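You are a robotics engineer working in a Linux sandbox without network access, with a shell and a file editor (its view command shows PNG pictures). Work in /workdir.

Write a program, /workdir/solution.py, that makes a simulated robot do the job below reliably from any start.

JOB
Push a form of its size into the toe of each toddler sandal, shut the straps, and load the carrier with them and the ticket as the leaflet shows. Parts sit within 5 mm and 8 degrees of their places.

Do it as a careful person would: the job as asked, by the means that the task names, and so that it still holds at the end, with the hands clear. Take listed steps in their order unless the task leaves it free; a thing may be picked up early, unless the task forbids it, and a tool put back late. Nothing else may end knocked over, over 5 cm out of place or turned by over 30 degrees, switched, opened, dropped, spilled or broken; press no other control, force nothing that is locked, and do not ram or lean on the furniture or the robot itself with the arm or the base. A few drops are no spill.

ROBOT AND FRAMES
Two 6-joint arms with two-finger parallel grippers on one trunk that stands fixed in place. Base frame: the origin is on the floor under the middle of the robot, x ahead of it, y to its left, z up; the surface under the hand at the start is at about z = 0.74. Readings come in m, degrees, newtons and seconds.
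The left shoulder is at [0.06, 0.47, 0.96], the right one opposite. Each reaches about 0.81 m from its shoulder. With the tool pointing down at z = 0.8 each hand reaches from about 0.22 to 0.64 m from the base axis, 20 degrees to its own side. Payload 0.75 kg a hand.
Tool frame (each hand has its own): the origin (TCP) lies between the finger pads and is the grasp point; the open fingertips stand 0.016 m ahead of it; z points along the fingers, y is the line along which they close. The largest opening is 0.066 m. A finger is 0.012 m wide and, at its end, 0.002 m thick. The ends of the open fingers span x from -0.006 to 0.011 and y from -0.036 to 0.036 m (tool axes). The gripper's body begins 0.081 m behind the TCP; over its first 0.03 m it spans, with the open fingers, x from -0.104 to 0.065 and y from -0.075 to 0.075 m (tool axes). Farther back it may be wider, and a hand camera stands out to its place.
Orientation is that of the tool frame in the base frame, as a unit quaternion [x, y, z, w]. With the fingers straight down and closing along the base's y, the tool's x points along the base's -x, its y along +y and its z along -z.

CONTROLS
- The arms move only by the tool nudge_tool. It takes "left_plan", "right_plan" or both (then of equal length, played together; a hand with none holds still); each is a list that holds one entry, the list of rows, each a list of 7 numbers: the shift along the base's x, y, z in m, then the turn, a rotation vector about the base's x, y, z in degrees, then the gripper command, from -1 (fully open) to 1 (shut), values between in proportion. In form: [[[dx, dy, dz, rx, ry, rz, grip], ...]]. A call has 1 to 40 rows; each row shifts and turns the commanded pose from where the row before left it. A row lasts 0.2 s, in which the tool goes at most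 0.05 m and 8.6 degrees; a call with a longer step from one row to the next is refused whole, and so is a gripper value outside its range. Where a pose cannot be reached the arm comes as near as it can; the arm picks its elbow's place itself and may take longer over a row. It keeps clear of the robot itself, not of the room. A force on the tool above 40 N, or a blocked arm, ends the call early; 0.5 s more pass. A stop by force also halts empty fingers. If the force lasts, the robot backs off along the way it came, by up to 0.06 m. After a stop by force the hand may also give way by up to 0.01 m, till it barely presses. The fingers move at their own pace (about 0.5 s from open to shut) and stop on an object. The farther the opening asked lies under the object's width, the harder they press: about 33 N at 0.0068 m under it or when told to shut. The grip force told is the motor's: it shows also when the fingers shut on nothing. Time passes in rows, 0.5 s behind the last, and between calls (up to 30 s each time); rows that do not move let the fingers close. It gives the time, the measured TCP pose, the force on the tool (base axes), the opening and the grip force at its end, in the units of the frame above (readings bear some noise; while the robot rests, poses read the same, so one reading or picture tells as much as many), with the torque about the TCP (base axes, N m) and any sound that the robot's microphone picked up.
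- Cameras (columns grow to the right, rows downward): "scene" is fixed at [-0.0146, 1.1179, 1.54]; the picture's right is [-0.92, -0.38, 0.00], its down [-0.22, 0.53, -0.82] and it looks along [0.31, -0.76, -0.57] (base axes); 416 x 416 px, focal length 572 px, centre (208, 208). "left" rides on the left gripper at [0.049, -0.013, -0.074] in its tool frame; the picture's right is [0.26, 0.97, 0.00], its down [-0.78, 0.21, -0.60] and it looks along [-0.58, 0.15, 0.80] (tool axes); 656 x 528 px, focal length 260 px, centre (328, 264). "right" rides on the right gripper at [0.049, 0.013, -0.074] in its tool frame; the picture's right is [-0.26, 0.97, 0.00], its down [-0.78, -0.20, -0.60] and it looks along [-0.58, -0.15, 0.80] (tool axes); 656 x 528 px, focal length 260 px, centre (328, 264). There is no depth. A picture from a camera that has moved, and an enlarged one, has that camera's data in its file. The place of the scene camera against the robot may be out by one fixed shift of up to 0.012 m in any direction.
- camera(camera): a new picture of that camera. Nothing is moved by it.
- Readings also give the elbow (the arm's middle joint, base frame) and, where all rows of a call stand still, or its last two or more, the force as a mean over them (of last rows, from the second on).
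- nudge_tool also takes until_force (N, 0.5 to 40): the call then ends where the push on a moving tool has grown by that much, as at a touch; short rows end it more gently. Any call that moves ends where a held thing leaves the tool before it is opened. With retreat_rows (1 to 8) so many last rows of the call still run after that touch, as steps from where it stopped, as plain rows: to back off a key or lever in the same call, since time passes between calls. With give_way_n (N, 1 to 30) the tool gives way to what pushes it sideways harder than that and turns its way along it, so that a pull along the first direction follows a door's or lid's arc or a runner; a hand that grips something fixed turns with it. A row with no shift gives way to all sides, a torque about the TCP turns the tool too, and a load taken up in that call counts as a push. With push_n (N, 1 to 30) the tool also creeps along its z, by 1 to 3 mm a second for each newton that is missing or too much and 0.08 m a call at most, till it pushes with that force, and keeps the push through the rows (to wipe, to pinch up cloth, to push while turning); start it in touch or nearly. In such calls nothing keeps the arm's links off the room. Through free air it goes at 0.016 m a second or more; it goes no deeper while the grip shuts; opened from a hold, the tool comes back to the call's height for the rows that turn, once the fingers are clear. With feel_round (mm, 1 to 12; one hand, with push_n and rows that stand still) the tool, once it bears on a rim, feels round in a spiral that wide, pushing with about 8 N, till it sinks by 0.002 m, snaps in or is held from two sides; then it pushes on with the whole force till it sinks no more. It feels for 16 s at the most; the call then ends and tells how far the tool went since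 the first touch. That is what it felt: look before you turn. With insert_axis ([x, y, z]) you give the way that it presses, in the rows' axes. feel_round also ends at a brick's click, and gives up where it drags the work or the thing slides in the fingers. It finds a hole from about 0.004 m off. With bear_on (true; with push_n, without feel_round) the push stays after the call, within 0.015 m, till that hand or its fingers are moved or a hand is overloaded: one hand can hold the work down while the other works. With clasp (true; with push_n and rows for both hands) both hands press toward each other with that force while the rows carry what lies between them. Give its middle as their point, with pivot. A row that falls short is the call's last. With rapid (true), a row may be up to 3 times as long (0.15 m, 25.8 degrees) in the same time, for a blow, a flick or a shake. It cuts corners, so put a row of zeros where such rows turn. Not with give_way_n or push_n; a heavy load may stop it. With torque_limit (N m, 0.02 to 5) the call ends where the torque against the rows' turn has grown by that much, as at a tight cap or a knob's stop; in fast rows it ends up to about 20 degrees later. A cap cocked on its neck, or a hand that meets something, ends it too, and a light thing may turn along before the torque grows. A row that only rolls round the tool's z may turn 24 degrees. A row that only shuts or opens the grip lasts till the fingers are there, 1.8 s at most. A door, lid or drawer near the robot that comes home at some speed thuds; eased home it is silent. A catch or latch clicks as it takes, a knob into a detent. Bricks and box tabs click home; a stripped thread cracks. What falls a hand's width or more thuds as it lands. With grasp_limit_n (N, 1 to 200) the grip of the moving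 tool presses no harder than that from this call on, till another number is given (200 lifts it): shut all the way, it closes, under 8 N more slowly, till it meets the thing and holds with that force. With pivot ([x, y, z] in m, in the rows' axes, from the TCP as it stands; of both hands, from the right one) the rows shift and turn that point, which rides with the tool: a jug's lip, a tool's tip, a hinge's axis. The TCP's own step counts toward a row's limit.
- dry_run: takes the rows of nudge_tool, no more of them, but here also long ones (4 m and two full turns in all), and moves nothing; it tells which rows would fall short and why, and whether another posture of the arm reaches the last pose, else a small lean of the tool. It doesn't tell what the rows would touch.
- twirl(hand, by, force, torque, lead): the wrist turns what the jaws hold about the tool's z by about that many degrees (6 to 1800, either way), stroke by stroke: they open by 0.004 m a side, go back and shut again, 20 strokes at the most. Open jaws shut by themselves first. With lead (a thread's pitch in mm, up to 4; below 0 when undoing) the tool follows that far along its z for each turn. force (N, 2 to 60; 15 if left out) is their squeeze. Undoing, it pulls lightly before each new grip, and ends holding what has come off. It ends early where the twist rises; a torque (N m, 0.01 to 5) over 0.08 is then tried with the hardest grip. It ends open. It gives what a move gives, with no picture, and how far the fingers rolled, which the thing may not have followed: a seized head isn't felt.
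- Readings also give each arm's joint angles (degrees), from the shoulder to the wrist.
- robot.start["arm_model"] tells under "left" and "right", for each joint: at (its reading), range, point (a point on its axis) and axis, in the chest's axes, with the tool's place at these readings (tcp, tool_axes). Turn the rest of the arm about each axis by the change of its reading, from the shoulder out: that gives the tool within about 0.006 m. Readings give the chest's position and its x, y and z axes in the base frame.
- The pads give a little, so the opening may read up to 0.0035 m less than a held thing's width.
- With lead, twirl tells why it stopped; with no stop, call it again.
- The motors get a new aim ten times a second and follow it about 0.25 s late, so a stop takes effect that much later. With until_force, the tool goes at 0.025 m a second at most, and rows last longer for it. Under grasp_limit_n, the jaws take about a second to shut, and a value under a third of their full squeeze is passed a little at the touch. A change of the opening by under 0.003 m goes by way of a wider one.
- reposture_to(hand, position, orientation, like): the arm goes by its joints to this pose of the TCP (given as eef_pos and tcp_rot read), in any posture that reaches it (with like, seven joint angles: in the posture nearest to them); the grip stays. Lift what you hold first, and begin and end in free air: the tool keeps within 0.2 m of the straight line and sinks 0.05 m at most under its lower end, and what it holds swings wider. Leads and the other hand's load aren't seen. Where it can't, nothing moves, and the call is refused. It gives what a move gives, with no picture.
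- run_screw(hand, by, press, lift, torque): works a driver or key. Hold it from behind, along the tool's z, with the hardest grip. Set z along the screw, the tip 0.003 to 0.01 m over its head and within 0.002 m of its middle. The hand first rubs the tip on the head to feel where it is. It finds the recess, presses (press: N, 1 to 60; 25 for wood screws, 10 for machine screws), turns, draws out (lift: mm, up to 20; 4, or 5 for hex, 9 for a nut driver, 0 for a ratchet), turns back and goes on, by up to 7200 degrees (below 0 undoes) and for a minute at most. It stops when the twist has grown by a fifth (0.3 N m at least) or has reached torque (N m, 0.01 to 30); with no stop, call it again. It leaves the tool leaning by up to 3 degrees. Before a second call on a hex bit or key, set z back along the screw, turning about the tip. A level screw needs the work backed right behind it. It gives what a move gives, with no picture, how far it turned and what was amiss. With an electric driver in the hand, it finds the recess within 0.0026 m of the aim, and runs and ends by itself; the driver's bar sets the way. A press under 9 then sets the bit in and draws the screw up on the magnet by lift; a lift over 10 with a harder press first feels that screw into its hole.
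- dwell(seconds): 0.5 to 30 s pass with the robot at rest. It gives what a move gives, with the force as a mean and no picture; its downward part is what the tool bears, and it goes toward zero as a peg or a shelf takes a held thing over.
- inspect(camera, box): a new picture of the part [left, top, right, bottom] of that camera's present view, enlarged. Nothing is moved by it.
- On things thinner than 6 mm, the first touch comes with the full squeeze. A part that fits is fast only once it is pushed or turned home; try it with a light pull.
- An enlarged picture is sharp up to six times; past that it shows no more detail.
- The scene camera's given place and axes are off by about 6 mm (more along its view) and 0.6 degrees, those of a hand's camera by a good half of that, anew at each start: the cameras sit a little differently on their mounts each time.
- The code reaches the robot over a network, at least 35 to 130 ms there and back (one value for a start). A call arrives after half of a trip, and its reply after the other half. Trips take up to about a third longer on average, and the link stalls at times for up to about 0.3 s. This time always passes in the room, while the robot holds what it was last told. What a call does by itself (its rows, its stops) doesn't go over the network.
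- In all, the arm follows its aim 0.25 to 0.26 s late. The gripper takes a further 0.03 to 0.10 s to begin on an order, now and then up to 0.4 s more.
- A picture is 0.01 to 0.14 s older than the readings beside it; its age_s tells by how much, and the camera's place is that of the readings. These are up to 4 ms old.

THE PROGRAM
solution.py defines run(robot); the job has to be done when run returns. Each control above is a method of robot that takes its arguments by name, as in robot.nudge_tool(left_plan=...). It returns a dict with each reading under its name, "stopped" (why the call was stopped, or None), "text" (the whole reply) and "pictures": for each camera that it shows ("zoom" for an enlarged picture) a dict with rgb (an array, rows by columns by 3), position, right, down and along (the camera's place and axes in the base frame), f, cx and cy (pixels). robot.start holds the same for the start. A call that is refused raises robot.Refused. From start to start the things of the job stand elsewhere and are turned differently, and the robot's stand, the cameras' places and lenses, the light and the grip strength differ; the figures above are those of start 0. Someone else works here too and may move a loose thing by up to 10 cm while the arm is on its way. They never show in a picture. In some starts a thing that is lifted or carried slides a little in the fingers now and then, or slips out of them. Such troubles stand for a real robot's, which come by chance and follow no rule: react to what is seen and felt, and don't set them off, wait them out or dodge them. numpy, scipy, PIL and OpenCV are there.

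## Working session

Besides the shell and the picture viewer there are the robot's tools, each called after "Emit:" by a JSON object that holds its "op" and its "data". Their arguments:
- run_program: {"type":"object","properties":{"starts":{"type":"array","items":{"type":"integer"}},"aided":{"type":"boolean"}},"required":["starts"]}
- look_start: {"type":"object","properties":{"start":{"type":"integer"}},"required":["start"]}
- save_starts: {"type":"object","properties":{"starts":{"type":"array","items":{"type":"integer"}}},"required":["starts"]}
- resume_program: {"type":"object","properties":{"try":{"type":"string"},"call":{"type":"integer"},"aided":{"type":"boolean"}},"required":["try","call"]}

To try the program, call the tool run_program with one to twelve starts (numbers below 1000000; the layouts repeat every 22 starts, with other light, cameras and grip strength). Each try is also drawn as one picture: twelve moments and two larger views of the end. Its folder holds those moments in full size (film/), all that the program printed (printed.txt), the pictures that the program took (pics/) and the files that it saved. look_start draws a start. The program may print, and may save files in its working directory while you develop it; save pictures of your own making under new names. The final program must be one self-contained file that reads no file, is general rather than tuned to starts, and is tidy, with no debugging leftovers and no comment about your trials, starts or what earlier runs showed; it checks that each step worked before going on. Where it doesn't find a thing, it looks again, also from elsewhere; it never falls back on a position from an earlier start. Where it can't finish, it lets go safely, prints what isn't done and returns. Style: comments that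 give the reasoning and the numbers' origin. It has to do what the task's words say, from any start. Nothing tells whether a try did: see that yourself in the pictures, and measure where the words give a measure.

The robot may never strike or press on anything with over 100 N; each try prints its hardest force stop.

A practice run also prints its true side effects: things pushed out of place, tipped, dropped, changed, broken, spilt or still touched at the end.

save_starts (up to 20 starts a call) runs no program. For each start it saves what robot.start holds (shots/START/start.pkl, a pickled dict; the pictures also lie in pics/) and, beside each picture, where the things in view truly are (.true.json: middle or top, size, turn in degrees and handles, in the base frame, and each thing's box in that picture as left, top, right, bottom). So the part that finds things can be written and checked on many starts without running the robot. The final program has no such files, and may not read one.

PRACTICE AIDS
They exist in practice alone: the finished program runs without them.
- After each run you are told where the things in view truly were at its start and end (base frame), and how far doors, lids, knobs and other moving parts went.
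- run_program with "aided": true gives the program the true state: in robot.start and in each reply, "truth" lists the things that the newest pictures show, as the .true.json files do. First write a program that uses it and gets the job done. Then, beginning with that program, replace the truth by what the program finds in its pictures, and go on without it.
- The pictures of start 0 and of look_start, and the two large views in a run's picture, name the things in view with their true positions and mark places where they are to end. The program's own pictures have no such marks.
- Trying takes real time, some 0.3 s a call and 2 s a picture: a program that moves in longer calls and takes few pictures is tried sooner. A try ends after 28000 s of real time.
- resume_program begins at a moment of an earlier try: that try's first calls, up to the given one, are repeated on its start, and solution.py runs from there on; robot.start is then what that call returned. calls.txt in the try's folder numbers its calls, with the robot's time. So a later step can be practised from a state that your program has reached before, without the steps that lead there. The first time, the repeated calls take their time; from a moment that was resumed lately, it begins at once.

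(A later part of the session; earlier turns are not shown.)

```bash
cd /workdir; cat src/p9_job.py
```

```text
# ---------------------------------------------------------------- the job

LABEL_SEEN = 0.36           # of refine() for a label, which is small: 0.45 and up where there is one, under 0.3 elsewhere
IN_POCKET = np.r_[0.01, 0.01, 2 * MM, 0.04, 0.02, 0.1]          # how a sandal may lie, perhaps on the pocket's rim
AS_SEEN = np.r_[0.01, 0.01, 4 * MM, 0.01, 0.01, 0.05]           # how far two views may misplace the plate
IN_SLOT = np.r_[1 * MM, 1 * MM, 1 * MM, 0.02, 0.06, 0.03]
MOST_TRIES = 10
TROUBLES = Failed, ValueError       # the latter comes of a fit or a choice that has nothing to go by


def from_behind(pose, turn, slope):
    """The direction of a look from behind a thing, turned and sloping down by these angles (degrees)."""
    return pose[:3, :3] @ rot(2, turn * DEG) @ rot(1, slope * DEG)[:, 0]


class Job(Cell):
    """The steps of the leaflet. Each raises Failed if it finds that it has not worked."""

    def __init__(self, robot):
        super().__init__(robot)
        self.tries = collections.Counter()
        self.source = None      # where the held thing was taken from
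        self.inspected = False

    # -- taking and putting down

    def sight(self, thing, views, freedom=ON_TABLE):
        """Refine a thing's pose from close views; it may have been moved by a centimetre or two. Returns by how much."""
        turned = [thing.at(frame(thing.pose[:3, 3], rot(2, turn * DEG) @ thing.pose[:3, :3])) for turn in range(-15, 16, 5)]
        score, seen = max((refine(views, guess, freedom, hiding=self.in_front(thing))
                           for guess in (thing, search(views, turned, 0.02)[0][1])), key=lambda entry: entry[0])
        moved = np.dot(gap(seen.pose, thing.pose), (1, thing.radius))
        if score < (CONFIRMED if moved < 0.005 else SEEN):
            raise Failed(f"the {thing.name} is not where it was")
        thing.pose = seen.pose
        return moved

    def check_grip(self, arm):
        low, high = self.held.held_opening
        if not low < arm.opening < high:
            raise Failed(f"the {self.held.name} is not between the fingers")

    def pick(self, arm, thing, hold, lift=True):
        self.open_up(arm)
        for last in False, False, True:         # what has been moved may still be moving
            self.travel(arm, approach(thing.pose @ hold)[-1])
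            if self.sight(thing, [self.look(arm)]) < 0.006:
                break
            if last or self.accesses(thing, thing.pose, np.all(thing.holds == hold, axis=(1, 2)))[self.arms.index(arm)].min() > 8:
                raise Failed(f"the {thing.name} has been moved")
        way = approach(thing.pose @ hold)
        thing.tire_of(hold)
        arm.set_opening(thing.approach_opening, grasp_limit_n=thing.squeeze(hold))
        try:
            arm.move(way[2], way[1], step=0.012, tolerance=0.0018)
            arm.move(way[0], step=0.005, tolerance=0.0013)
            arm.set_opening(0)
            self.held, self.hold, self.source = thing, inv(thing.pose) @ arm.pose, thing.pose
            self.check_grip(arm)
            if lift:
                arm.move(way[1], raised(way[0], CARRYING_HEIGHT + 0.002), step=0.007)
                self.check_grip(arm)
        except Failed:
            self.let_go(arm, thing.approach_opening, way[1:])
            raise

    def let_go(self, arm, opening, way):
        self.held = None
        arm.set_opening(opening, grasp_limit_n=200)
        arm.move(*way, step=0.008)

    def put_down(self, arm, pose, look=True):
        thing = self.held
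        self.travel(arm, raised(pose @ self.hold, CARRYING_HEIGHT + 0.005))
        if look:
            self.sight_held(arm)
        way = approach(pose @ self.hold)
        arm.move(way[1], step=0.008, tolerance=0.001)
        arm.move(raised(way[0], -0.0015), step=0.004, free=False)
        thing.pose = pose
        self.let_go(arm, thing.approach_opening, way[1:])

    def slide(self, arm, thing, hold, motion, pressed=0.0):
        """Take hold of the thing and move it level, without lifting it."""
        self.pick(arm, thing, hold, lift=False)
        start = raised(arm.goal, -pressed)
        try:
            arm.move(start, motion @ start, step=0.002, free=False)
        finally:
            self.let_go(arm, thing.approach_opening, approach(raised(arm.goal, pressed))[1:])

    def fetch(self, thing, goals):
        """Take up the thing by a hold that suits its use, by way of a stop if need be. Returns the arm."""
        for _ in range(4):
            cost, arm, hold, stop = self.transfer(thing, goals)
            if cost == np.inf:
                break
            self.pick(arm, thing, hold)
            if stop is None:
                return arm
            self.put_down(arm, stop, look=isinstance(thing, Sandal))
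        raise Failed(f"no hand can bring the {thing.name} to its place")

    def sight_held(self, arm, hiding=()):
        """See how the held thing lies between the fingers. Returns the view."""
        self.check_grip(arm)
        view = self.look(arm)
        self.held.pose = view.tool @ inv(self.hold)
        pose, share, _ = fit_outline([view], self.held, self.held.reaches, self.held.play, view.tool, hiding)
        if share < 0.12:
            raise Failed(f"the {self.held.name} has turned in the fingers")
        self.held.pose, self.hold = pose, inv(pose) @ view.tool
        return view

    def reach_down(self, arm, opening, way, step=0.008, tolerance=0.0015):
        """Bring the empty fingers to the first of the poses, and on through the others."""
        self.open_up(arm)
        if opening < FULL_OPENING:
            arm.set_opening(opening)
        self.travel(arm, way[0])
        arm.move(*way[1:], step=step, tolerance=tolerance)

    # -- the carrier

    def make_easy(self, cost_of, easy):
        """Move the carrier to where the next stage is easier, if that is worth it."""
        cost, shift = self.best_shift(cost_of, easy)
        if cost > easy + 3:
            effort, *plan = self.draw_plan()
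            with self.supposing():
                if effort < cost:
                    self.move_carrier(plan[-1])
                    effort += self.best_shift(cost_of, easy)[0]
            if effort < cost:
                self.draw_carrier(*plan)
                _, shift = self.best_shift(cost_of, easy)
        if shift:
            self.push_carrier(shift)

    def draw_carrier(self, arm, sandal, hold, pose):
        self.homes.setdefault(self.carrier, self.carrier.pose)
        try:
            self.slide(arm, sandal, hold, pose @ inv(self.carrier.pose), 0.002)
        finally:
            self.move_carrier(pose)
        self.check_carrier(arm)
        self.examine(sandal)
        if sandal not in self.load:
            raise Failed(f"the {sandal.name} has left its pocket")

    def push_carrier(self, shift):
        self.homes.setdefault(self.carrier, self.carrier.pose)
        pose = self.pushed_pose(shift)
        for thing in self.in_the_way(pose):
            _, arm, hold, stop = self.aside_plan(thing, shift)
            if arm is not None:
                self.pick(arm, thing, hold)
                self.put_down(arm, stop, look=isinstance(thing, Sandal))
        _, arm, way = self.carrier_stroke(shift)
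        if arm is None:
            raise Failed("no hand can push the carrier")
        self.reach_down(arm, FULL_OPENING, way[:-1], 0.012)
        along = unit(way[-1][:3, 3] - way[-2][:3, 3])
        edge = beads(apply(self.carrier.pose, ring(*PLATE_HALF, PLATE_TOP)), 0, MM)
        touch = first_touch(hand(FULL_OPENING), way[-1], along, np.vstack([edge] + [thing.beads for thing in self.load]))
        end = shifted(touch, abs(shift) * along)
        try:
            arm.move(touch, end, step=0.005, free=False)
            lag = (end[:3, 3] - arm.pose[:3, 3]) @ along        # the soft arm trails by about 1 mm for each newton
            arm.move(shifted(end, np.clip(lag, 0, 0.012) * along), step=0.005, free=False)
        finally:
            self.move_carrier(pose)
            arm.move(shifted(arm.pose, -0.012 * along), step=0.008)
        self.check_carrier(arm)

    def way_home(self):
        """The shift that brings the carrier back to about where it stood, as far as a hand can; 0 if it is near enough."""
        whole = (inv(self.carrier.pose) @ self.homes.get(self.carrier, self.carrier.pose))[1, 3]
        shifts = [whole * share for share in (1, 0.8, 0.6, 0.4) if abs(whole * share) > 0.02]
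        return next((shift for shift in shifts if self.carrier_stroke(shift)[0] < 4), 0)

    # -- sandals

    def examine(self, sandal):
        """Look at a sandal on the carrier from two sides; it is part of the load while it sits in its pocket."""
        views = self.look_round(self.nearest_arm(sandal.pose[:3, 3]), apply(sandal.pose, sandal.middle),
                                [from_behind(sandal.pose, turn, 58) for turn in (-50, 50)])
        self.track_carrier(views)
        if sandal in self.load:
            self.load.remove(sandal)
        self.sight(sandal, views, IN_POCKET)
        angle = sandal.strap_angle(views)
        sandal.latched &= angle < 20 * DEG
        sandal.strap = 0 if angle < 20 * DEG else angle if angle < 55 * DEG else sandal.strap_rest      # a raised strap springs to its rest
        if self.is_seated(sandal, views):
            sandal.pose = flat(*sandal.pose[:2, 3], yaw_of(sandal.pose), self.carrier.place_of(sandal)[2, 3])
            self.load.append(sandal)

    def is_seated(self, sandal, views):
        """A pocket has 3 mm of play and is 5 mm deep, so a sandal that is level and low and near enough is in it.

        Two views may misjudge a height by 2 mm, but then they misjudge the plate's as well.
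        """
        plate = fit_outline(views, self.carrier, (6, 4, 2), AS_SEEN, hiding=self.in_front(self.carrier))[0]
        off = inv(self.carrier.at(plate).place_of(sandal)) @ sandal.pose
        ends = box((-70, 70), (-25, 25), [0]) * sandal.scale * MM
        errors = apply(off, ends) - ends
        return np.abs(errors[:, :2]).max() < 4.5 * MM and errors[:, 2].max() < 4.6 * MM     # the soles' edges stand 2 mm high

    def seat(self, sandal):
        if sandal.pose is None:
            raise Failed(f"the {sandal.name} is not to be seen")
        if gap(sandal.pose, self.carrier.place_of(sandal))[0] < 0.02:       # a second look, before it is taken out again
            self.examine(sandal)
            if sandal in self.load:
                return
        if self.seating_cost(sandal) > 3:
            self.make_easy(lambda: self.seating_cost(sandal) + min(self.stuffing_cost(sandal), 25), 6)
        arm = self.fetch(sandal, self.accesses(sandal, self.carrier.place_of(sandal)))
        self.put_down(arm, self.carrier.place_of(sandal))
        self.examine(sandal)

    # -- forms

    def clear(self, form):
        """Push a form out into the open. Returns whether there was a way."""
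        _, arm, way, shift = self.clearing_stroke(form)
        if arm is None:
            return False
        self.reach_down(arm, 0, way)
        touch = first_touch(hand(0), way[-1], unit(shift), form.beads)
        arm.move(touch, shifted(touch, shift), step=0.004, free=False)
        arm.move(shifted(touch, shift - 0.012 * unit(shift)), step=0.008)
        form.pose = self.laid(form.at(shifted(form.pose, shift))).pose
        self.recover()
        return True

    def insert_form(self, sandal):
        lost = [form for form in self.forms if form.size == sandal.size and form.pose is None]
        if lost and self.sight_form(sandal, lost[0]):       # it has dropped just where it was to go
            return self.forms.remove(lost[0])
        self.make_easy(lambda: self.stuffing_cost(sandal), 6.5)
        forms = self.forms_for(sandal)
        if not forms:
            raise Failed(f"no form {sandal.size} is to be seen")
        if min(self.accesses(form, form.pose).min() for form in forms) > 8 and any(map(self.clear, forms)):
            return
        goals = self.insertions(forms[0], sandal)
        form = min(forms, key=lambda form: self.transfer(form, goals)[0])
        arm = self.fetch(form, goals)
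        for again in True, False:
            _, way = self.insertion(arm, form, sandal, self.hold, 30)
            if way is None:
                raise Failed(f"the {form.name} lies badly in the fingers")
            if again:
                self.travel(arm, raised(way[-1], 0.02))
                view = self.sight_held(arm)
                seen = refine([view], sandal, np.r_[1.5 * MM, 1.5 * MM, 1e-5, 1e-5, 1e-5, 0.01], hiding=self.in_front(sandal))
                if seen[0] > SEEN:      # the form may hide most of it
                    sandal.pose = seen[1].pose
        arm.move(way[-1], step=0.008, tolerance=0.0008)
        try:
            arm.move(*way[-2:5:-1], step=0.004, tolerance=0.0012)
            arm.move(*way[5::-1], step=0.004, free=False)
            self.check_grip(arm)
        except Failed:
            arm.move(*way[len(way) // 2:], step=0.006)
            raise
        self.let_go(arm, arm.opening + 0.007, way[1::2] + way[-1:])
        released = inv(sandal.pose) @ way[0] @ inv(self.hold)
        sandal.form = form.at(frame((released[0, 3], 0, FOOTBED * sandal.scale * MM)))
        self.forms.remove(form)

    def sight_form(self, sandal, form):
        """Look for the form's label in the sandal; note where the form lies and whether it is home. Returns if it is there."""
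        views = self.look_round(self.nearest_arm(sandal.pose[:3, 3]), apply(sandal.pose, sandal.middle),
                                [from_behind(sandal.pose, turn, 72) for turn in (-50, 50)], 0.1)
        self.sight(sandal, views, np.r_[0.01, 0.01, 1e-5, 1e-5, 1e-5, 0.05])
        label, strap = Label(sandal.size), sandal.placed[len(sandal.parts):]
        guesses = [[label.at(sandal.pose @ frame(mm(x, 0, FOOTBED) * sandal.scale, rot(2, turn * DEG)) @ frame(-label.middle * (1, 1, 0)))
                    for turn in range(-24, 25, 6)] for x in (-45, -22, 1)]
        score, label = max((refine(views, search(views, near, 0.014, strap)[0][1], hiding=strap) for near in guesses),
                           key=lambda entry: entry[0])
        if score > LABEL_SEEN:
            sandal.form = form.at(inv(sandal.pose) @ label.pose)
        return score > LABEL_SEEN

    def push_form(self, sandal):
        """The limits leave a margin for the error of the measurement; in the end, the best that can be had will do."""
        beyond = 0.004      # the sandal first gives way in its pocket
        for rounds_left in range(11, -1, -1):
            if not self.sight_form(sandal, sandal.form):
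                self.forms.append(sandal.form)
                sandal.form = None
                raise Failed(f"no form lies upright in the {sandal.name}")
            short, aside, turn = sandal.form_errors
            sandal.stuffed = short < 1.5 * MM and aside < 4.2 * MM and turn < 6 * DEG or not rounds_left and short < 5 * MM
            if sandal.stuffed or not rounds_left:
                return
            if short < 1.5 * MM or short < 8 * MM and turn > 6 * DEG and turn > short / MM * 1.5 * DEG:
                self.straighten(sandal, rounds_left > 2)
            else:
                self.shove(sandal, beyond)
                beyond = min(beyond + MM, 0.006)

    def shove(self, sandal, beyond):
        self.make_easy(lambda: self.pushing_cost(sandal), 7)
        form = sandal.form.at(sandal.pose @ sandal.form.pose)
        _, arm, way = self.form_stroke(sandal, form)
        if arm is None:
            raise Failed(f"no hand can push the {form.name}")
        ahead = unit(way[-1][:3, 3] - way[-2][:3, 3])
        end = shifted(first_touch(hand(PUSHING_OPENING), way[-1], ahead, form.at(sandal.form_home).beads), beyond * ahead)
        self.reach_down(arm, PUSHING_OPENING, way[:2], 0.006, 0.0013)
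        arm.move(*way[2:6], end, step=0.003, free=False)
        arm.move(shifted(end, -0.012 * ahead), raised(shifted(end, -0.016 * ahead), 0.035), step=0.008)

    def straighten(self, sandal, may_lever):
        """Swing the form's rear about its nose, to where its offset and its turn use like shares of what is allowed.

        A nose that is too far aside for that is levered back: the rear is swung to its side, against the
        edge of the toe cap and a little farther.
        """
        lying, nose = sandal.form.pose, mm(FORM_HALF_LENGTH, 0, 0) * sandal.scale
        place = apply(lying, nose)
        turn = place[1] / (nose[0] + 5 * MM / (8 * DEG))
        if may_lever and abs(place[1]) > 6.5 * MM:
            way_off, lever = np.sign(place[1]), place[0] - VAMP_EDGE * sandal.scale * MM
            at_edge = max(way_off * (place[1] - lever * np.tan(yaw_of(lying))), FORM_PLAY * sandal.scale * MM)
            place[1], turn = 0, -way_off * np.arctan(at_edge / lever)
        goal, rear = frame(place, rot(2, turn)) @ frame(-nose), -0.85 * nose
        side = np.sign(apply(lying, rear)[1] - apply(goal, rear)[1])
        _, arm, way = self.side_stroke(sandal, sandal.form.at(sandal.pose @ lying), side)
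        if arm is None:
            raise Failed(f"no hand can straighten the {sandal.form.name}")
        end = first_touch(hand(0), way[-1], -side * sandal.pose[:3, 1], sandal.form.at(sandal.pose @ goal).beads)
        self.reach_down(arm, 0, way[:2], 0.006, 0.001)
        arm.move(way[2], end, step=0.003, free=False)
        arm.move(way[2], way[0], step=0.006)

    # -- straps

    def shut_strap(self, sandal):
        _, arm, way = self.strap_stroke(sandal)
        if arm is None:
            raise Failed(f"no hand can reach the strap of the {sandal.name}")
        self.reach_down(arm, 0, way[:2])
        shut = sandal.at(sandal.pose)
        shut.strap = 0
        touch = first_touch(hand(0), way[-1], (0, 0, -1), shut.beads[len(sandal.body_beads):])
        clicks = arm.clicks
        try:
            arm.move(*way[2:], touch, step=0.006, free=False)
            for press in 0.002, 0.004, 0.006, 0.008:
                if arm.clicks == clicks:
                    arm.move(raised(touch, -press), step=0.002, free=False)
        finally:
            arm.move(raised(touch, 0.03), step=0.008)
        # A strap that lay shut already and does not click under the deepest press had caught before.
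        sandal.strap, sandal.latched = 0, arm.clicks > clicks or sandal.strap == 0
        self.examine(sandal)

    # -- the ticket

    def sight_ticket(self, slot):
        """Look from two sides at the ticket as it stands in a slot."""
        self.ticket.pose = slot
        return self.look_round(self.nearest_arm(slot[:3, 3]), apply(slot, self.ticket.middle), SIDE_BY_SIDE, 0.08)

    def corner_first(self, arm, slot):
        """The way into a slot, which is only 2 mm longer than the ticket is wide.

        The ticket goes in tilted, one corner first; that corner is brought against the slot's end, and the
        card is stood up on it. The numbers are the corner's sideways offset and height (mm), and the tilt.
        """
        stations = [(-3, 22, 10), (-3, 11, 10), (1.2, 11, 10), (1.5, 11, 0), (0.7, 6, 0), (0, 1, 0)]
        ways = [slot @ np.array([frame(mm(0, side * (27 + out), z), rot(0, -side * tilt * DEG)) @ frame(mm(0, -side * 27, 0))
                                 for out, z, tilt in stations]) @ self.hold for side in (1, -1)]
        return max(ways, key=lambda way: arm.margin(way).min())

    def slot_in(self, arm, block):
        """Put the held ticket into the slot of the holder or the stand, and let go."""
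        for _ in range(4):
            way = self.corner_first(arm, block.pose)
            if gap(arm.goal, way[0])[0] > 0.02:
                self.travel(arm, raised(way[0], 0.008))
            arm.move(raised(way[0], 0.002), step=0.005, tolerance=0.0015)
            view = self.sight_held(arm)
            pose, share, length = fit_outline([view], block, (8, 4, 2), np.r_[2 * MM, 4 * MM, 1e-5, 1e-5, 1e-5, 0.01],
                                              hiding=self.ticket.placed)
            if share * length > 0.015:
                block.pose = pose
            way = self.corner_first(arm, block.pose)
            arm.move(way[0], step=0.004, tolerance=0.001)
            arm.move(*way[1:-1], step=0.002, free=False)
            self.sight_held(arm, block.placed)
            x, _, z = (inv(block.pose) @ self.ticket.pose)[:3, 3]
            if abs(x) < 0.005 and z < SLOT_DEPTH - 0.005:
                arm.move(raised(way[-1], 0.006 - z), step=0.002, free=False)
                self.ticket.pose = block.pose
                return self.let_go(arm, FULL_OPENING, approach(way[-1])[2:])
            arm.move(raised(way[-1], SLOT_DEPTH + 0.008), step=0.004)
        raise Failed("the ticket does not go into the slot")

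    def sight_stand(self):
        views = self.sight_ticket(self.ticket.pose)
        self.sight(self.stand, views)
        self.ticket.pose = raised(self.stand.pose, Ticket.rest)
        self.sight(self.ticket, views, IN_SLOT)

    def move_stand(self, thing, arm, hold, pose):
        self.homes.setdefault(self.stand, self.stand.pose)
        self.slide(arm, thing, hold, pose @ inv(self.stand.pose))
        self.stand.pose, self.ticket.pose = pose, raised(pose, Ticket.rest)
        self.sight_stand()

    def load_ticket(self):
        ticket = self.ticket
        if ticket.pose is None:
            raise Failed("the ticket is not to be seen")
        if gap(ticket.pose, self.carrier.pose @ Carrier.slot)[0] < 0.03:
            return self.examine_ticket(self.carrier.pose @ Carrier.slot)
        self.sight_stand()
        for _ in range(2):
            if self.best_shift(self.ticket_cost, 4)[0] > 9 and (plan := self.stand_plan()):
                self.move_stand(*plan)
        self.make_easy(self.ticket_cost, 4)
        cost, arm, hold, slot = self.ticket_plan()
        if cost == np.inf:
            raise Failed("no hand can bring the ticket to its holder")
        self.pick(arm, ticket, hold)
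        self.sight_held(arm)
        holder = Holder().at(self.carrier.pose @ slot)
        self.slot_in(arm, holder)
        self.examine_ticket(holder.pose)

    def examine_ticket(self, slot):
        """The ticket is part of the load while it stands in the holder; on top of it, it would be 16 mm higher."""
        ticket = self.ticket
        if ticket in self.load:
            self.load.remove(ticket)
        self.sight(ticket, self.sight_ticket(slot), IN_SLOT * 3)
        off = inv(slot) @ ticket.pose
        if np.abs(apply(off, ticket.middle) - ticket.middle).max() > 6 * MM or tilt_of(off) > 10 * DEG:
            raise Failed("the ticket does not stand in its holder")
        ticket.pose = slot
        self.load.append(ticket)

    # -- the whole

    def free_hand(self, arm):
        """Put back what the hand still holds, and open it."""
        with contextlib.suppress(Failed):       # fingers that have lost their load may take a moment to shut
            arm.send([arm.command] * 4)
        if self.held:
            with contextlib.suppress(Failed):
                self.check_grip(arm)
                if self.held is self.ticket:
                    self.slot_in(arm, Holder().at(self.source))
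                else:
                    self.put_down(arm, self.source, look=False)
        if self.held:
            self.held = None
            arm.set_opening(max(arm.opening + 0.007, 0.01), grasp_limit_n=200)
        self.open_up(arm)

    def recover(self):
        """Free the hand, and look where everything is now."""
        for _ in range(3):
            try:
                if self.active:
                    self.free_hand(self.active)
                return self.survey()
            except TROUBLES as failure:
                print(f"Looking round: {failure}.")

    def due(self):
        """The next step for each sandal and for the ticket, in the leaflet's order: (what for, step, *things)."""
        for sandal in self.sandals:
            if sandal not in self.load:
                yield f"seat the {sandal.name}", self.seat, sandal
            elif not sandal.form:
                yield f"put a form into the {sandal.name}", self.insert_form, sandal
            elif not sandal.stuffed:
                yield f"push the form home in the {sandal.name}", self.push_form, sandal
            elif not sandal.latched:
                yield f"shut the strap of the {sandal.name}", self.shut_strap, sandal
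        if self.ticket not in self.load:
            yield "put the ticket into its holder", self.load_ticket
        if shift := self.way_home():
            yield "push the carrier back", self.push_carrier, shift
        if not self.inspected:
            yield "check the load", self.inspect_load

    def attempt(self, aim, step, *things):
        self.tries[aim] += 1
        try:
            step(*things)
        except TROUBLES as failure:
            print(f"Trying to {aim}: {failure}.")
            for form in self.forms:
                form.allow_for_falls()
            self.recover()

    def begin(self):
        for last in False, False, True:
            try:
                self.calibrate()
                break
            except TROUBLES as failure:
                if last:
                    raise
                print(f"Calibrating: {failure}.")
        self.recover()

    def inspect_load(self):
        """A last look from each hand."""
        load = len(self.load)
        self.check_load([view for arm in self.arms for view in self.check_carrier(arm)])
        if len(self.load) < load:
            raise Failed("not all of the load is in its place")
        self.inspected = True

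    def work(self):
        """The steps build on each other, so the work ends at the first that cannot be done."""
        while (entry := next(self.due(), None)) and self.tries[entry[0]] < MOST_TRIES:
            self.attempt(*entry)

    def finish(self):
        """Leave the hands empty and clear, and tell what is not done."""
        with contextlib.suppress(*TROUBLES):
            if self.active:
                self.free_hand(self.active)
                self.park()
        undone = [aim for aim, *_ in self.due()]
        undone += [f"set the form straight in the {sandal.name}" for sandal in self.sandals
                   if sandal.stuffed and np.any(np.greater(sandal.form_errors, (5 * MM, 5 * MM, 8 * DEG)))]
        print(f"Not done: {'; '.join(undone)}." if undone else "The carrier is loaded.")


def run(robot):
    job = Job(robot)
    try:
        job.begin()
        job.work()
    except TROUBLES as failure:
        print(f"Giving up: {failure}.")
    job.finish()
```

```bash
cd /workdir; cat src/p7_plan.py
```

```text
# ---------------------------------------------------------------- planning

# Choices are made by cost: 1 is about a 20 degree tilt of the hand, a joint at the end of its range, or 3.5 mm of room.
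STOP_COST = 3           # of putting a thing down on the way, to take it up anew
SLIP_COST = 11          # of lifting a form high by its sloping walls
CLEAR_HEIGHT = 0.125    # above the table: over the open straps, which are the tallest things
CARRYING_HEIGHT = 0.014
PUSHING_OPENING = 0.004     # the two fingers together are then as wide as the flat part of a form's lip
SIDE_LEANS = 0, 5, -5, 12, -12, 20, -20
FORM_ATTITUDES = [(roll * DEG, pitch * DEG) for roll in (16, 9, 0, -7, 22) for pitch in (9, 0, 18, -7)]


def risk(room):
    """The cost of passing something this closely; the hand's scatter is about a millimetre."""
    return 10 * np.exp(-np.maximum(room, -0.01) / (1.5 * MM))


def strain(arm, ways):
    """For each row of poses, a cost for coming near the ends of the working range; infinite beyond them."""
    margin = arm.margin(ways).min(axis=-1)
    return np.where(margin > 0.5 * DEG, np.exp(-margin / (4 * DEG)), np.inf)


def approach(T):
    """The way out from a hold: up till the tips are free, then back along the fingers, so that the camera sees the thing."""
    return np.stack([T, raised(T, 0.012), raised(T, 0.025), backed(raised(T, 0.025), 0.04)], axis=-3)


def way_out(solid, T, obstacles, axes, rise):
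    """Climb from T in small steps, each time stepping aside (along `axes`) to where there is most room.

    Returns the poses and the least room on the way. Backward, it is the way in.
    """
    sidesteps = np.array(list(itertools.product((0, -2, 2, -4, -6), (0, -1, 1), [3.0]))) * MM
    penalty = 0.12 * np.linalg.norm(sidesteps[:, :2], axis=1)
    way, least = [T], solid.room(T, obstacles, 0.012)
    while way[-1][2, 3] < T[2, 3] + rise and least > -2 * MM:
        options = np.repeat(way[-1][None], len(sidesteps), axis=0)
        options[:, :3, 3] += sidesteps @ axes.T
        room = solid.room(options, obstacles, 0.008)
        best = np.argmax(room - penalty)
        way.append(options[best])
        least = min(least, room[best])
    return way, least


def first_touch(solid, T, direction, beads):
    """The pose at which the solid first touches the beads, coming along the direction through T."""
    line = np.array([shifted(T, step * np.asarray(direction)) for step in np.arange(-0.03, 0.04, 0.5 * MM)])
    return line[np.argmin(np.maximum(solid.room(line, beads, 0.003), 0))]


def spread_out(poses, points):
    """Where the points lie, seen from above, with each of the poses."""
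    return points @ poses[:, :2, :3].transpose(0, 2, 1) + poses[:, None, :2, 3]


def within(corners, points, margin):
    """Whether the points lie in the convex hull of the corners, seen from above and widened by the margin."""
    edges = ConvexHull(corners[:, :2]).equations
    return np.all(points[..., :2] @ edges[:, :2].T + edges[:, 2] < margin, axis=-1)


def slants(headings, leans, sides):
    """Hand orientations (from angles in degrees) with their costs."""
    return [(pointing(heading * DEG, lean * DEG, side * DEG), abs(lean - 10) / 50 + abs(side) / 40)
            for heading, lean, side in itertools.product(headings, leans, sides)]


def tip_ways(pose, points, orientations):
    """For each of the (orientation, cost), the poses that lead the fingertips along points of the frame `pose`, and the costs."""
    hands = np.array([tips_at(np.zeros(3), R) for R, _ in orientations])
    return pose @ np.array([frame(point) for point in points]) @ hands[:, None], [cost for _, cost in orientations]


class Planner:
    """Chooses arms, holds and ways, from where the things are believed to be."""

    def __init__(self, arms):
        self.arms, self.carrier, self.stand, self.ticket = arms, Carrier(), Stand(), Ticket()
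        self.sandals = [Sandal(*key) for key in Carrier.pockets]
        self.forms = [Form(sandal.size) for sandal in self.sandals]
        self.load = []                  # what rides on the carrier
        self.leaflet_foot = np.inf
        self.floor = None               # points where things have stood: between them there is surely table
        self.homes = {}                 # where the carrier and the stand stood before they were first moved

    @property
    def things(self):
        return [thing for thing in [self.carrier, self.stand, self.ticket, *self.sandals, *self.forms] if thing.pose is not None]

    def obstacles(self, *without, near=None):
        """Beads of the things. Those off the carrier were mostly seen only from afar, so they are given 4 mm more."""
        found = np.vstack([np.zeros((0, 4))] + [thing.beads + (0, 0, 0, 4 * MM * (thing not in self.load + [self.carrier]))
                                                for thing in self.things if thing not in without])
        return found if near is None else found[np.linalg.norm(found[:, :3] - near[:3, 3], axis=1) < 0.3]

    def forms_for(self, sandal):
        return [form for form in self.forms if form.size == sandal.size and form.pose is not None]

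    def support(self, points):
        """The height of the table or the plate under the points."""
        local = (points[..., :2] - self.carrier.pose[:2, 3]) @ self.carrier.pose[:2, :2]
        return TABLE + PLATE_TOP * np.all(np.abs(local) < PLATE_HALF, axis=-1)

    def laid(self, form):
        """An upright form as it comes to rest where it is: as low as it can, with part of its rim perhaps on the plate."""
        pose, rim = flat(*form.pose[:2, 3], yaw_of(form.pose)), form.rim
        heights = self.support(apply(pose, rim)) - TABLE
        z, along, across = linprog((1, -5 * MM, 0), -np.c_[np.ones(len(rim)), rim[:, :2]], -heights, bounds=(None, None)).x
        return form.at(pose @ frame((0, 0, z), rot(1, -np.arcsin(along)) @ rot(0, np.arcsin(across))))

    def move_carrier(self, pose):
        pose = flat(*pose[:2, 3], yaw_of(pose))     # made anew, lest rounding errors compound
        for thing in self.load:
            thing.pose = pose @ inv(self.carrier.pose) @ thing.pose
        self.carrier.pose = pose

    @contextlib.contextmanager
    def supposing(self):
        """Try out changes to the things, and undo them afterward."""
        before, load = [(thing, dict(vars(thing))) for thing in self.things], list(self.load)
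        try:
            yield
        finally:
            self.load = load
            for thing, state in before:
                thing.__dict__ = state

    # -- getting about

    def past_leaflet(self, solid, poses):
        """How far the solid sticks out beyond a plane that leans back by 25 degrees, in front of the leaflet."""
        normal = np.array([1, 0, -np.tan(25 * DEG)])
        levels = normal @ np.asarray(poses)[..., :3, :]
        return (levels[..., :3] @ solid.corners.T).max(axis=-1) + levels[..., 3] - normal @ (self.leaflet_foot, 0, TABLE)

    def overhead(self, arm, solid, T, height):
        """Poses from T up to where the solid is `height` above the table, then back from the leaflet."""
        up = raised(T, max(TABLE + height - solid.lowest(T), 0))
        inward = unit((arm.shoulder - up[:3, 3]) * (1, 1, 0))
        up = next((U for U in (shifted(up, inward * step) for step in (0, 0.01, 0.025, 0.05)) if arm.margin(U) > 0), up)
        return [up, shifted(up, (-max(self.past_leaflet(solid, up) + 0.015, 0), 0, 0))]

    def route(self, arm, solid, start, goal, obstacles, least_height, clearance):
        """Joint angles up, across and down to the goal, no higher than it takes to pass everything; None if there is no way."""
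        for height in np.arange(least_height, 0.3, 0.012):
            out, back = (self.overhead(arm, solid, T, height) for T in (start, goal))
            try:
                legs = arm.straight_path(start, out, 0.015), arm.straight_path(goal, [goal] + back, 0.015)
            except Failed:
                continue
            across = arm.joint_path(legs[0][-1], legs[1][-1])
            poses = np.array([arm.tool_pose(q) for q in across])
            # A blend of joint angles rises or dips on the way; where the arm allows, that is evened out.
            even, heights = poses.copy(), solid.lowest(poses)
            even[:, 2, 3] += np.linspace(heights[0], heights[-1], len(poses)) - heights
            if arm.margin(even).min() > 0:
                across, poses = list(arm.solve(even)), even
            if (solid.lowest(poses).min() > TABLE + least_height - 0.007 and self.past_leaflet(solid, poses).max() < 0.005
                    and solid.room(poses, obstacles).min() > clearance):
                return legs[0] + across + legs[1][-2::-1]
        return None

    def carrying_route(self, arm, thing, hold, goal):
        """The route on which a slip would do least harm.

        What falls under 3 cm stays upright. So the thing is turned and brought near while it is low over free
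        table, and only then lifted over what is in the way.
        """
        solid, obstacles = hand(arm.opening).joined(thing.solid, inv(hold)), self.obstacles(thing)

        def leg(start, end):
            return self.route(arm, solid, start, end, obstacles, CARRYING_HEIGHT, 0.012)

        def harm(path):
            poses = [arm.tool_pose(q) for q in path]
            motion = [np.dot(gap(*pair), (1, 0.3)) for pair in zip(poses, poses[1:])]
            return motion @ np.interp(solid.lowest(poses[1:]) - TABLE, (0.03, 0.06), (0.15, 1))

        here, there = arm.goal @ inv(hold), goal @ inv(hold)
        places = here[:2, 3] + box(np.arange(-0.3, 0.31, 0.03), np.arange(-0.6, 0.61, 0.03), [0])[:, :2]
        halts = np.array([flat(*place, yaw_of(there), TABLE + CARRYING_HEIGHT) for place in places[within(self.floor, places, 0)]]) @ hold
        halts = halts[arm.margin(halts) > 2 * DEG]
        detours = np.linalg.norm(halts[:, None, :2, 3] - [arm.goal[:2, 3], goal[:2, 3]], axis=-1)
        halts, detours = (array[solid.room(halts, obstacles) > 0.014] for array in (halts, detours))
        chosen = {index for weights in [(0.2, 1), (1, 1), (1, 0.2)] for index in np.argsort(detours @ weights)[:4]}
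        legs = [(leg(arm.goal, halts[index]), leg(halts[index], goal)) for index in chosen]
        return min(filter(None, [leg(arm.goal, goal)] + [first + last for first, last in legs if first and last]), key=harm, default=None)

    def viewpoints(self, arm, target, distance, headings=range(-180, 180, 15)):
        """Reachable tool poses, high above the things, whose camera sees the target well clear of the fingers.

        Returns the poses and the lines of sight.
        """
        mount, solid = arm.camera_mount(), hand(FULL_OPENING)
        turns = np.array([R for R, _ in slants(headings, range(-45, 31, 10), range(-30, 31, 10))])
        sights = turns @ mount[:3, :3] @ unit(np.array([0, -0.4, 1]))
        poses = np.array([frame(target - distance * sight - R @ mount[:3, 3], R) for R, sight in zip(turns, sights)])
        usable = ((arm.margin(poses) > 3 * DEG) & (solid.lowest(poses) > TABLE + CLEAR_HEIGHT)
                  & (self.past_leaflet(solid, poses) < -0.015))
        return poses[usable], sights[usable]

    # -- carrying things

    def reach_costs(self, thing, poses):
        """The cost of each arm (second last axis) and hold (last axis) with the thing at the poses, were it alone."""
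        holds = poses[..., None, :, :] @ thing.holds
        ways = np.stack([holds, raised(holds, 0.07), approach(holds)[..., -1, :, :]], axis=-3)
        tips = np.vstack([TIP_EDGE + (0, side * (thing.approach_opening / 2 + 2 * MM), 0) for side in (1, -1)])
        tips = tips @ np.swapaxes(holds[..., :3, :3], -1, -2) + holds[..., None, :3, 3]
        clear = (BODY.lowest(holds) > TABLE + 8 * MM) & np.all(tips[..., 2] > self.support(tips), axis=-1)
        return np.stack([np.where(clear, strain(arm, ways), np.inf) for arm in self.arms], axis=-2) + thing.hold_costs / 2

    def accesses(self, thing, pose, wanted=True):
        """For each arm and hold, the cost of taking the thing up from this pose or putting it down there."""
        costs = np.where(wanted, self.reach_costs(thing, pose), np.inf)
        usable = np.isfinite(costs).any(axis=0)
        obstacles = np.vstack([self.obstacles(thing, near=pose), thing.at(pose).beads])
        room = hand(thing.approach_opening).room(approach(pose @ thing.holds[usable]), obstacles, 0.012).min(axis=1, initial=1)
        costs[:, usable] += np.where(room > 1.5 * MM, risk(room), np.inf)
        return costs

    def stops(self, thing):
        """Free places to put a thing down on the way, and the room round them."""
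        poses = np.array([flat(x, y, yaw * DEG) for x in np.arange(0.24, 0.7, 0.025) for y in np.arange(-0.55, 0.56, 0.025)
                          for yaw in range(0, 360, 30)]) @ frame(-thing.middle * (1, 1, 0))
        feet = spread_out(poses, thing.solid.corners[ConvexHull(thing.solid.corners[:, :2]).vertices])
        poses = poses[within(self.floor, feet, 0.01).all(axis=1) & (feet[..., 0].max(axis=1) < self.leaflet_foot - 0.02)]
        on_plate = self.support(poses[:, :3, 3]) > TABLE
        poses, on_top = poses[~on_plate], raised(poses[on_plate], PLATE_TOP)
        # For a sandal, the carrier's top may be the only free place that both arms reach.
        on_top = on_top[self.stands_level(thing, on_top)] if isinstance(thing, Sandal) else self.props(thing)
        others = np.vstack([self.obstacles(thing, self.carrier)[::3], self.carrier.holder_beads])
        room = np.r_[thing.solid.room(poses, self.obstacles(thing)[::3], 0.04), thing.solid.room(on_top, others, 0.04)]
        return np.r_[poses, on_top][room > 0.012], room[room > 0.012]

    def props(self, form):
        """Poses in which a form leans with its nose on the edge of the plate; its widest place is then 6 mm off the table."""
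        edge = 12 * MM * form.scale
        leant = frame((0, 0, PLATE_TOP), rot(1, -np.arcsin(PLATE_TOP / (edge + FORM_FOOT * form.scale * MM)))) @ frame((-edge, 0, 0))
        return np.array([self.carrier.pose @ frame(R=rot(2, k * np.pi / 2)) @ frame((-PLATE_HALF[k % 2], along, 0)) @ leant
                         for k in range(4) for along in np.linspace(-1, 1, 25) * (PLATE_HALF[1 - k % 2] - 0.04)])

    def stands_level(self, sandal, poses):
        """Whether the plate between the pockets bears the sole for 20 mm on all sides of its middle."""
        sole = box(np.linspace(-70, 70, 21), np.linspace(-28, 28, 7), [0]) * sandal.scale * MM
        points = spread_out(inv(self.carrier.pose) @ poses, sole)
        borne = np.all(np.abs(points) < PLATE_HALF - 0.005, axis=-1)
        for other in self.sandals:
            borne &= ~within(apply(Carrier.pockets[other.size, other.foot], other.parts[0][::2]), points, 0.006)
        reaches = np.where(borne[..., None], sole[:, :2] @ rounded(0, 330, 12, 2).T, 0)
        return reaches.max(axis=1).min(axis=1) > 0.02
< truncated lines 256-312 >
...t(solid, releases[room.argmax()], obstacles, sandal.pose[:3, :3], 0.054)
            cost = 2 * risk(room) + fuss + strain(arm, way[::3] + [raised(way[-1], 0.02)])
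            if cost < best[0]:
                best = cost, way
        return best if best[1] else (np.inf, None)

    def insertions(self, form, sandal):
        """For each arm and hold, the cost of the insertion that it allows; those far above the best of their kind are left out."""
        costs = np.full((len(self.arms), len(form.holds)), np.inf)
        firm = np.array([form.is_firm(hold) for hold in form.holds])
        for index, k in itertools.product(np.argsort(form.hold_costs), range(len(self.arms))):
            limit = min(costs[:, firm == firm[index]].min() + STOP_COST + 1, 15)
            costs[k, index] = self.insertion(self.arms[k], form, sandal, form.holds[index], limit)[0]
        return costs + SLIP_COST * ~firm

    # -- strokes with the fingertips

    def stroke(self, ways, costs, opening, obstacles, onward=(0, 0, 0)):
        """The cheapest of the ways (rows of tool poses): (cost, arm, poses).

        The arm must also be able to go `onward` from the last pose, and to lift off.
        """
        last = shifted(ways[:, -1:], onward)
        ends = np.concatenate([raised(ways[:, :1], 0.03), ways, last, raised(last, 0.06)], axis=1)
        costs = np.array([strain(arm, ends) for arm in self.arms]) + costs
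        costs[:, BODY.lowest(ways).min(axis=1) < TABLE + PLATE_TOP + 5 * MM] = np.inf
        best = np.inf, None, None
        for index in np.argsort(costs.min(axis=0))[:80]:
            if costs[:, index].min() >= best[0]:
                break
            room = hand(opening).room(ways[index], obstacles, 0.012).min()
            if (cost := costs[:, index].min() + risk(room)) < best[0]:
                best = cost, self.arms[costs[:, index].argmin()], ways[index]
        return best

    def form_stroke(self, sandal, form):
        """Down between the heel wall and the form (3 poses), then on to home, aiming at the sandal's axis under the toe cap.

        There is only room to go down with the fingers leaning over the form. But so they would bear down on its
        lip and swing it round, so they lean the other way as they start to push.
        """
        x, y, _ = apply(inv(sandal.pose) @ form.pose, mm(-FORM_HALF_LENGTH, 0, 0) * sandal.scale) / sandal.scale / MM
        tip = FORM_HOME + FORM_HALF_LENGTH / 2
        line = sandal.pose @ frame(mm(tip, 0, 0) * sandal.scale, rot(2, np.arctan2(-y, tip - x))) @ frame(mm(-tip, 0, 0) * sandal.scale)
        x = min(x, -17)
        tips = mm((x - 3, 0, 72), (x - 4, 0, 53), (x - 6.5, 0, 42), (x, 0, 39), (x + 8, 0, 37),
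                  *np.linspace((x + 16, 0, 37), (6, 0, 37), 4)) * sandal.scale
        ways, costs = [], []
        for turned, entry, lean, side in itertools.product((0, 1), range(-35, 16, 10), range(-15, 36, 10), SIDE_LEANS):
            # The finger is a wedge: its two edges slope by 21 and 11 degrees. Leans are taken from its middle line.
            leans = np.r_[[entry] * 3, np.array([0.6, 0.25]) * (entry - lean) + lean, [lean] * 4] + (-5 if turned else 5)
            # Leaning to one side, the fingers are set so that they still meet the lip squarely, and in its middle.
            tilt = rot(2, np.arctan(np.tan((lean - 16) * DEG) * np.sin(side * DEG))) @ rot(0, side * DEG)
            aside = ((FOOTBED + FORM_HEIGHT) * sandal.scale * MM - tips[:, 2:]) * (0, np.tan(side * DEG), 0)
            turns = [tilt @ leaning(angle * DEG, turned) for angle in leans]
            ways.append([line @ frame(tip - R @ TIP_EDGE[turned], R) for tip, R in zip(tips + aside, turns)])
            costs.append(max(15 - lean, 0) / 10 + max(-lean, 0) / 4 + abs(lean - entry) / 80 + abs(side) / 15)
        costs += risk(hand(PUSHING_OPENING).room(np.array(ways)[:, 2], form.beads, 0.012))
        obstacles = np.vstack([sandal.beads, self.obstacles(form, sandal, near=sandal.pose)])
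        obstacles[:len(sandal.body_beads), 3] -= 2 * MM     # a brush against the heel wall only shifts the sandal in its pocket
        return self.stroke(np.array(ways), costs, PUSHING_OPENING, obstacles)

    def side_stroke(self, sandal, form, side):
        """Down beside the lip of a form that lies askew in the toe, on its left (side 1) or its right (-1)."""
        x, y, _ = apply(inv(sandal.pose) @ form.pose, mm(6 - FORM_HALF_LENGTH, 0, 0) * sandal.scale)
        orientations = slants(range(0, 360, 30), range(-20, 41, 10), range(-30, 31, 10))
        ways, costs = zip(*(tip_ways(sandal.pose, mm((0, side * out, 75), (0, side * out, 55), (0, side * out, 38)) * sandal.scale + (x, y, 0),
                                     orientations) for out in (20, 25)))
        return self.stroke(np.concatenate(ways), np.concatenate(costs), 0, np.vstack([form.beads, self.obstacles(near=sandal.pose)]))

    def strap_stroke(self, sandal):
        """Down outside the strap, then round its hinge with it, to just over its crown as it lies shut."""
        arc = [HINGE + radius * np.array([np.cos(angle * DEG), np.sin(angle * DEG)])
               for angle, radius in [(52, 68), (70, 66), (90, 65), (110, 64), (125, 64)]]
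        outside = 96 + 0.8 * max(sandal.strap - STRAP_OPEN, 0) / DEG
        line = np.array([(outside, 110), (outside, 74), *arc, (-6, 68)])
        tips = np.c_[np.full(len(line), np.mean(STRAP_EDGES)), line * (-sandal.foot, 1)] * sandal.scale * MM
        obstacles = np.vstack([self.obstacles(sandal, near=sandal.pose), sandal.beads[:len(sandal.body_beads)]])
        return self.stroke(*tip_ways(sandal.pose, tips, slants(range(0, 360, 30), range(-20, 51, 10), range(-30, 31, 10))), 0, obstacles)

    def clearing_stroke(self, form):
        """Push a form that the fingers cannot get round out into the open: (cost, arm, poses, shift)."""
        on_table = np.all(self.support(apply(form.pose, form.rim)) == TABLE)
        others = self.obstacles(form) if on_table else np.vstack([self.obstacles(form, self.carrier), self.carrier.holder_beads])
        room, options = min(form.solid.room(form.pose, others), 0) - MM, []
        for heading, length in itertools.product(range(0, 360, 30), (0.03, 0.05, 0.08)):
            shift = length * rot(2, yaw_of(form.pose) + heading * DEG)[:, 0]
            swept = np.array([shifted(form.pose, share * shift) for share in np.linspace(0.2, 1, 5)])
            if within(self.floor, swept[-1, :2, 3], 0) and form.solid.room(swept, others).min() > room:
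                cost = self.accesses(form, self.laid(form.at(swept[-1])).pose).min()
                options.append((cost + 20 * length + abs(np.sin(heading * DEG)), shift))    # pushed from the side, it tends to turn
        best = np.inf, None, None, None
        for cost, shift in sorted(options, key=lambda option: option[0])[:8]:
            if cost < best[0]:
                centre, along = apply(form.pose, form.middle), unit(shift)
                start = centre - along * (np.max((centre - form.beads[:, :3]) @ along) + 0.008)
                start[2] = self.support(np.linspace(start, centre + shift)).max() + 0.006
                ways = tip_ways(frame(start), mm(*box([0], [0], (90, 60, 35, 15, 0))),
                                slants(range(0, 360, 30), range(-20, 41, 10), (-15, 0, 15)))
                effort, arm, way = self.stroke(*ways, 0, self.obstacles(near=form.pose), shift + 0.008 * along)
                best = min(best, (cost + effort, arm, way, shift), key=lambda option: option[0])
        return best

    def carrier_stroke(self, shift):
        """Push the carrier at its end, by a shift along its length; two open fingers keep it from turning."""
        if self.in_the_way(self.pushed_pose(shift)):
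            return np.inf, None, None
        back = -np.sign(shift)
        tips = [(0, back * (PLATE_HALF[1] + out * MM), z * MM) for out, z in [(22, 95), (22, 65), (22, 40), (22, 20), (22, 5), (12, 5)]]
        return self.stroke(*tip_ways(self.carrier.pose, tips, slants((-90, 90), range(-40, 46, 5), (-3, 0, 3))), FULL_OPENING,
                           self.obstacles(self.carrier), self.carrier.pose[:3, 1] * (shift - 0.01 * back))

    # -- where the carrier should stand

    def seating_cost(self, sandal):
        goals = self.accesses(sandal, self.carrier.place_of(sandal))
        return goals.min() + max(self.transfer(sandal, goals)[0] - 3 * STOP_COST, 0) if goals.min() < np.inf else np.inf

    def stuffing_cost(self, sandal):
        """The cost of all that is to be done to the sandal once it is in its pocket."""
        with self.supposing():
            sandal.pose, sandal.strap = self.carrier.place_of(sandal), sandal.strap_rest
            self.load.append(sandal)
            form = Form(sandal.size, sandal.pose @ frame(mm(-8, 0, FOOTBED * sandal.scale)))
            taking = min((self.accesses(other, other.pose).min() for other in self.forms_for(sandal)), default=0)
            return taking + self.insertions(form, sandal).min() + self.form_stroke(sandal, form)[0] + self.strap_stroke(sandal)[0]

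    def pushing_cost(self, sandal):
        return self.form_stroke(sandal, sandal.form.at(sandal.pose @ sandal.form.pose))[0]

    def ticket_plan(self):
        """The cost, the arm, the hold and the ticket's pose in the holder; it may face either way."""
        picks = self.accesses(self.ticket, self.ticket.pose)
        options = [(picks + self.accesses(self.ticket, self.carrier.pose @ slot), slot) for slot in (Carrier.slot, Carrier.slot @ HALF_TURN)]
        costs, slot = min(options, key=lambda option: option[0].min())
        return costs.min(), *self.cheapest(self.ticket, costs), slot

    def ticket_cost(self):
        """It counts threefold, since the way into the slot needs some reach to spare."""
        return 3 * self.ticket_plan()[0]

    def stays_near(self, thing, pose):
        """Whether the pose is safely within the 5 cm and 30 degrees by which a thing may end out of place."""
        return np.all(np.less(gap(self.homes.get(thing, thing.pose), pose), (0.043, 23 * DEG)))

    def stand_plan(self):
        """A better place for a stand whose ticket is too far or too askew to be taken well.

        Returns the arm, what it holds (the ticket's faces count as the stand), the hold, and the stand's new pose; or None.
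        """
        stand, ticket = self.stand, self.ticket
        picks = {thing: self.accesses(thing, thing.pose) for thing in (stand, ticket)}
        best, plan = picks[ticket][:, ticket.over_sandals].min(), None
        for heading, length, turn in itertools.product(range(90, 271, 30), (0.02, 0.04), (0, -10, 10, -20, 20)) if best > 1.5 else []:
            pose = shifted(stand.pose @ frame(R=rot(2, turn * DEG)), length * rot(2, heading * DEG)[:, 0])
            if self.stays_near(stand, pose) and stand.solid.room(pose, self.obstacles(stand, ticket)) > 0.006:
                with self.supposing():
                    stand.pose, ticket.pose = pose, raised(pose, Ticket.rest)
                    taking = self.accesses(ticket, ticket.pose, ticket.over_sandals).min() + 10 * length + abs(turn) / 50
                    for thing in picks if taking < best else []:
                        costs = picks[thing] + self.accesses(thing, thing.pose, np.isfinite(picks[thing]))
                        if (cost := taking + costs.min() / 4) < best:
                            best, plan = cost, (thing, *self.cheapest(thing, costs), pose)
        return plan

    def pushed_pose(self, shift):
        return self.carrier.pose @ frame((0, shift, 0))

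    def in_the_way(self, pose):
        """The things that the carrier or its load would brush on the way to this pose."""
        riders = [self.carrier] + self.load
        motions = np.array([between(self.carrier.pose, pose, share) for share in (0.33, 0.67, 1)]) @ inv(self.carrier.pose)
        return [other for other in self.things if other not in riders
                and min(rider.solid.room(motions @ rider.pose, other.beads).min() for rider in riders) < 0.012]

    def aside_plan(self, thing, shift):
        """How to take a thing out of the way of the carrier, and of the hand that pushes it: (cost, arm, hold, stop)."""
        lane = np.vstack([self.carrier.at(self.pushed_pose(end)).beads for end in (-0.05 * np.sign(shift), shift)])
        picks = self.accesses(thing, thing.pose)
        if thing in (self.stand, self.ticket) or not (found := self.best_stop(thing, picks, np.zeros_like(picks), 25, lane)):
            return np.inf, None, None, None
        return found[0], *self.cheapest(thing, found[1]), found[2]

    def best_shift(self, cost_of, easy):
        """How far to push the carrier along, if the next stage is not easy where it stands: (the cost in all, the shift).

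        Between the arms, the far side of the table is at the very end of their reach.
        """
        best = cost_of(), 0
        for shift in np.outer((25, 50, 75, 100, 130, 165), (MM, -MM)).ravel() if best[0] > easy else []:
            cost, pose = 1 + 20 * abs(shift), self.pushed_pose(shift)
            if cost + easy / 2 >= best[0] or self.carrier.at(pose).beads[:, 0].max() > self.leaflet_foot:
                continue
            with self.supposing():
                for thing in self.in_the_way(pose):
                    if cost + STOP_COST + easy / 2 < best[0]:
                        effort, _, _, thing.pose = self.aside_plan(thing, shift)
                        cost += effort / 2
                cost += self.carrier_stroke(shift)[0]
                self.move_carrier(pose)
                if cost + easy / 2 < best[0]:
                    best = min(best, (cost + cost_of(), shift))
        return best

    def draw_plan(self):
        """How to draw the carrier nearer by the heel of a sandal in it: (cost, arm, sandal, hold, the carrier's new pose).

        No hand reaches behind its far side. Drawn off its middle, it turns as a plate on its four corners does.
        """
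        best = np.inf, None, None, None, None
        for sandal in self.sandals:
            aside = Carrier.pockets[sandal.size, sandal.foot][1, 3]
            for length in (0.02, 0.035) if sandal in self.load else []:
                length *= -np.sign(self.carrier.pose[0, 0])
                pose = self.carrier.pose @ frame((length, 0, 0), rot(2, -length * aside / (PLATE_HALF @ PLATE_HALF)))
                if abs(pose[0, 3] - self.homes.get(self.carrier, self.carrier.pose)[0, 3]) < 0.042 and not self.in_the_way(pose):
                    costs = self.accesses(sandal, sandal.pose)
                    with self.supposing():
                        self.move_carrier(pose)
                        costs = costs + self.accesses(sandal, sandal.pose, np.isfinite(costs))
                    arm, hold = self.cheapest(sandal, costs)
                    best = min(best, (4 + costs.min() / 2 - 60 * abs(length), arm, sandal, hold, pose), key=lambda plan: plan[0])
        return best
```

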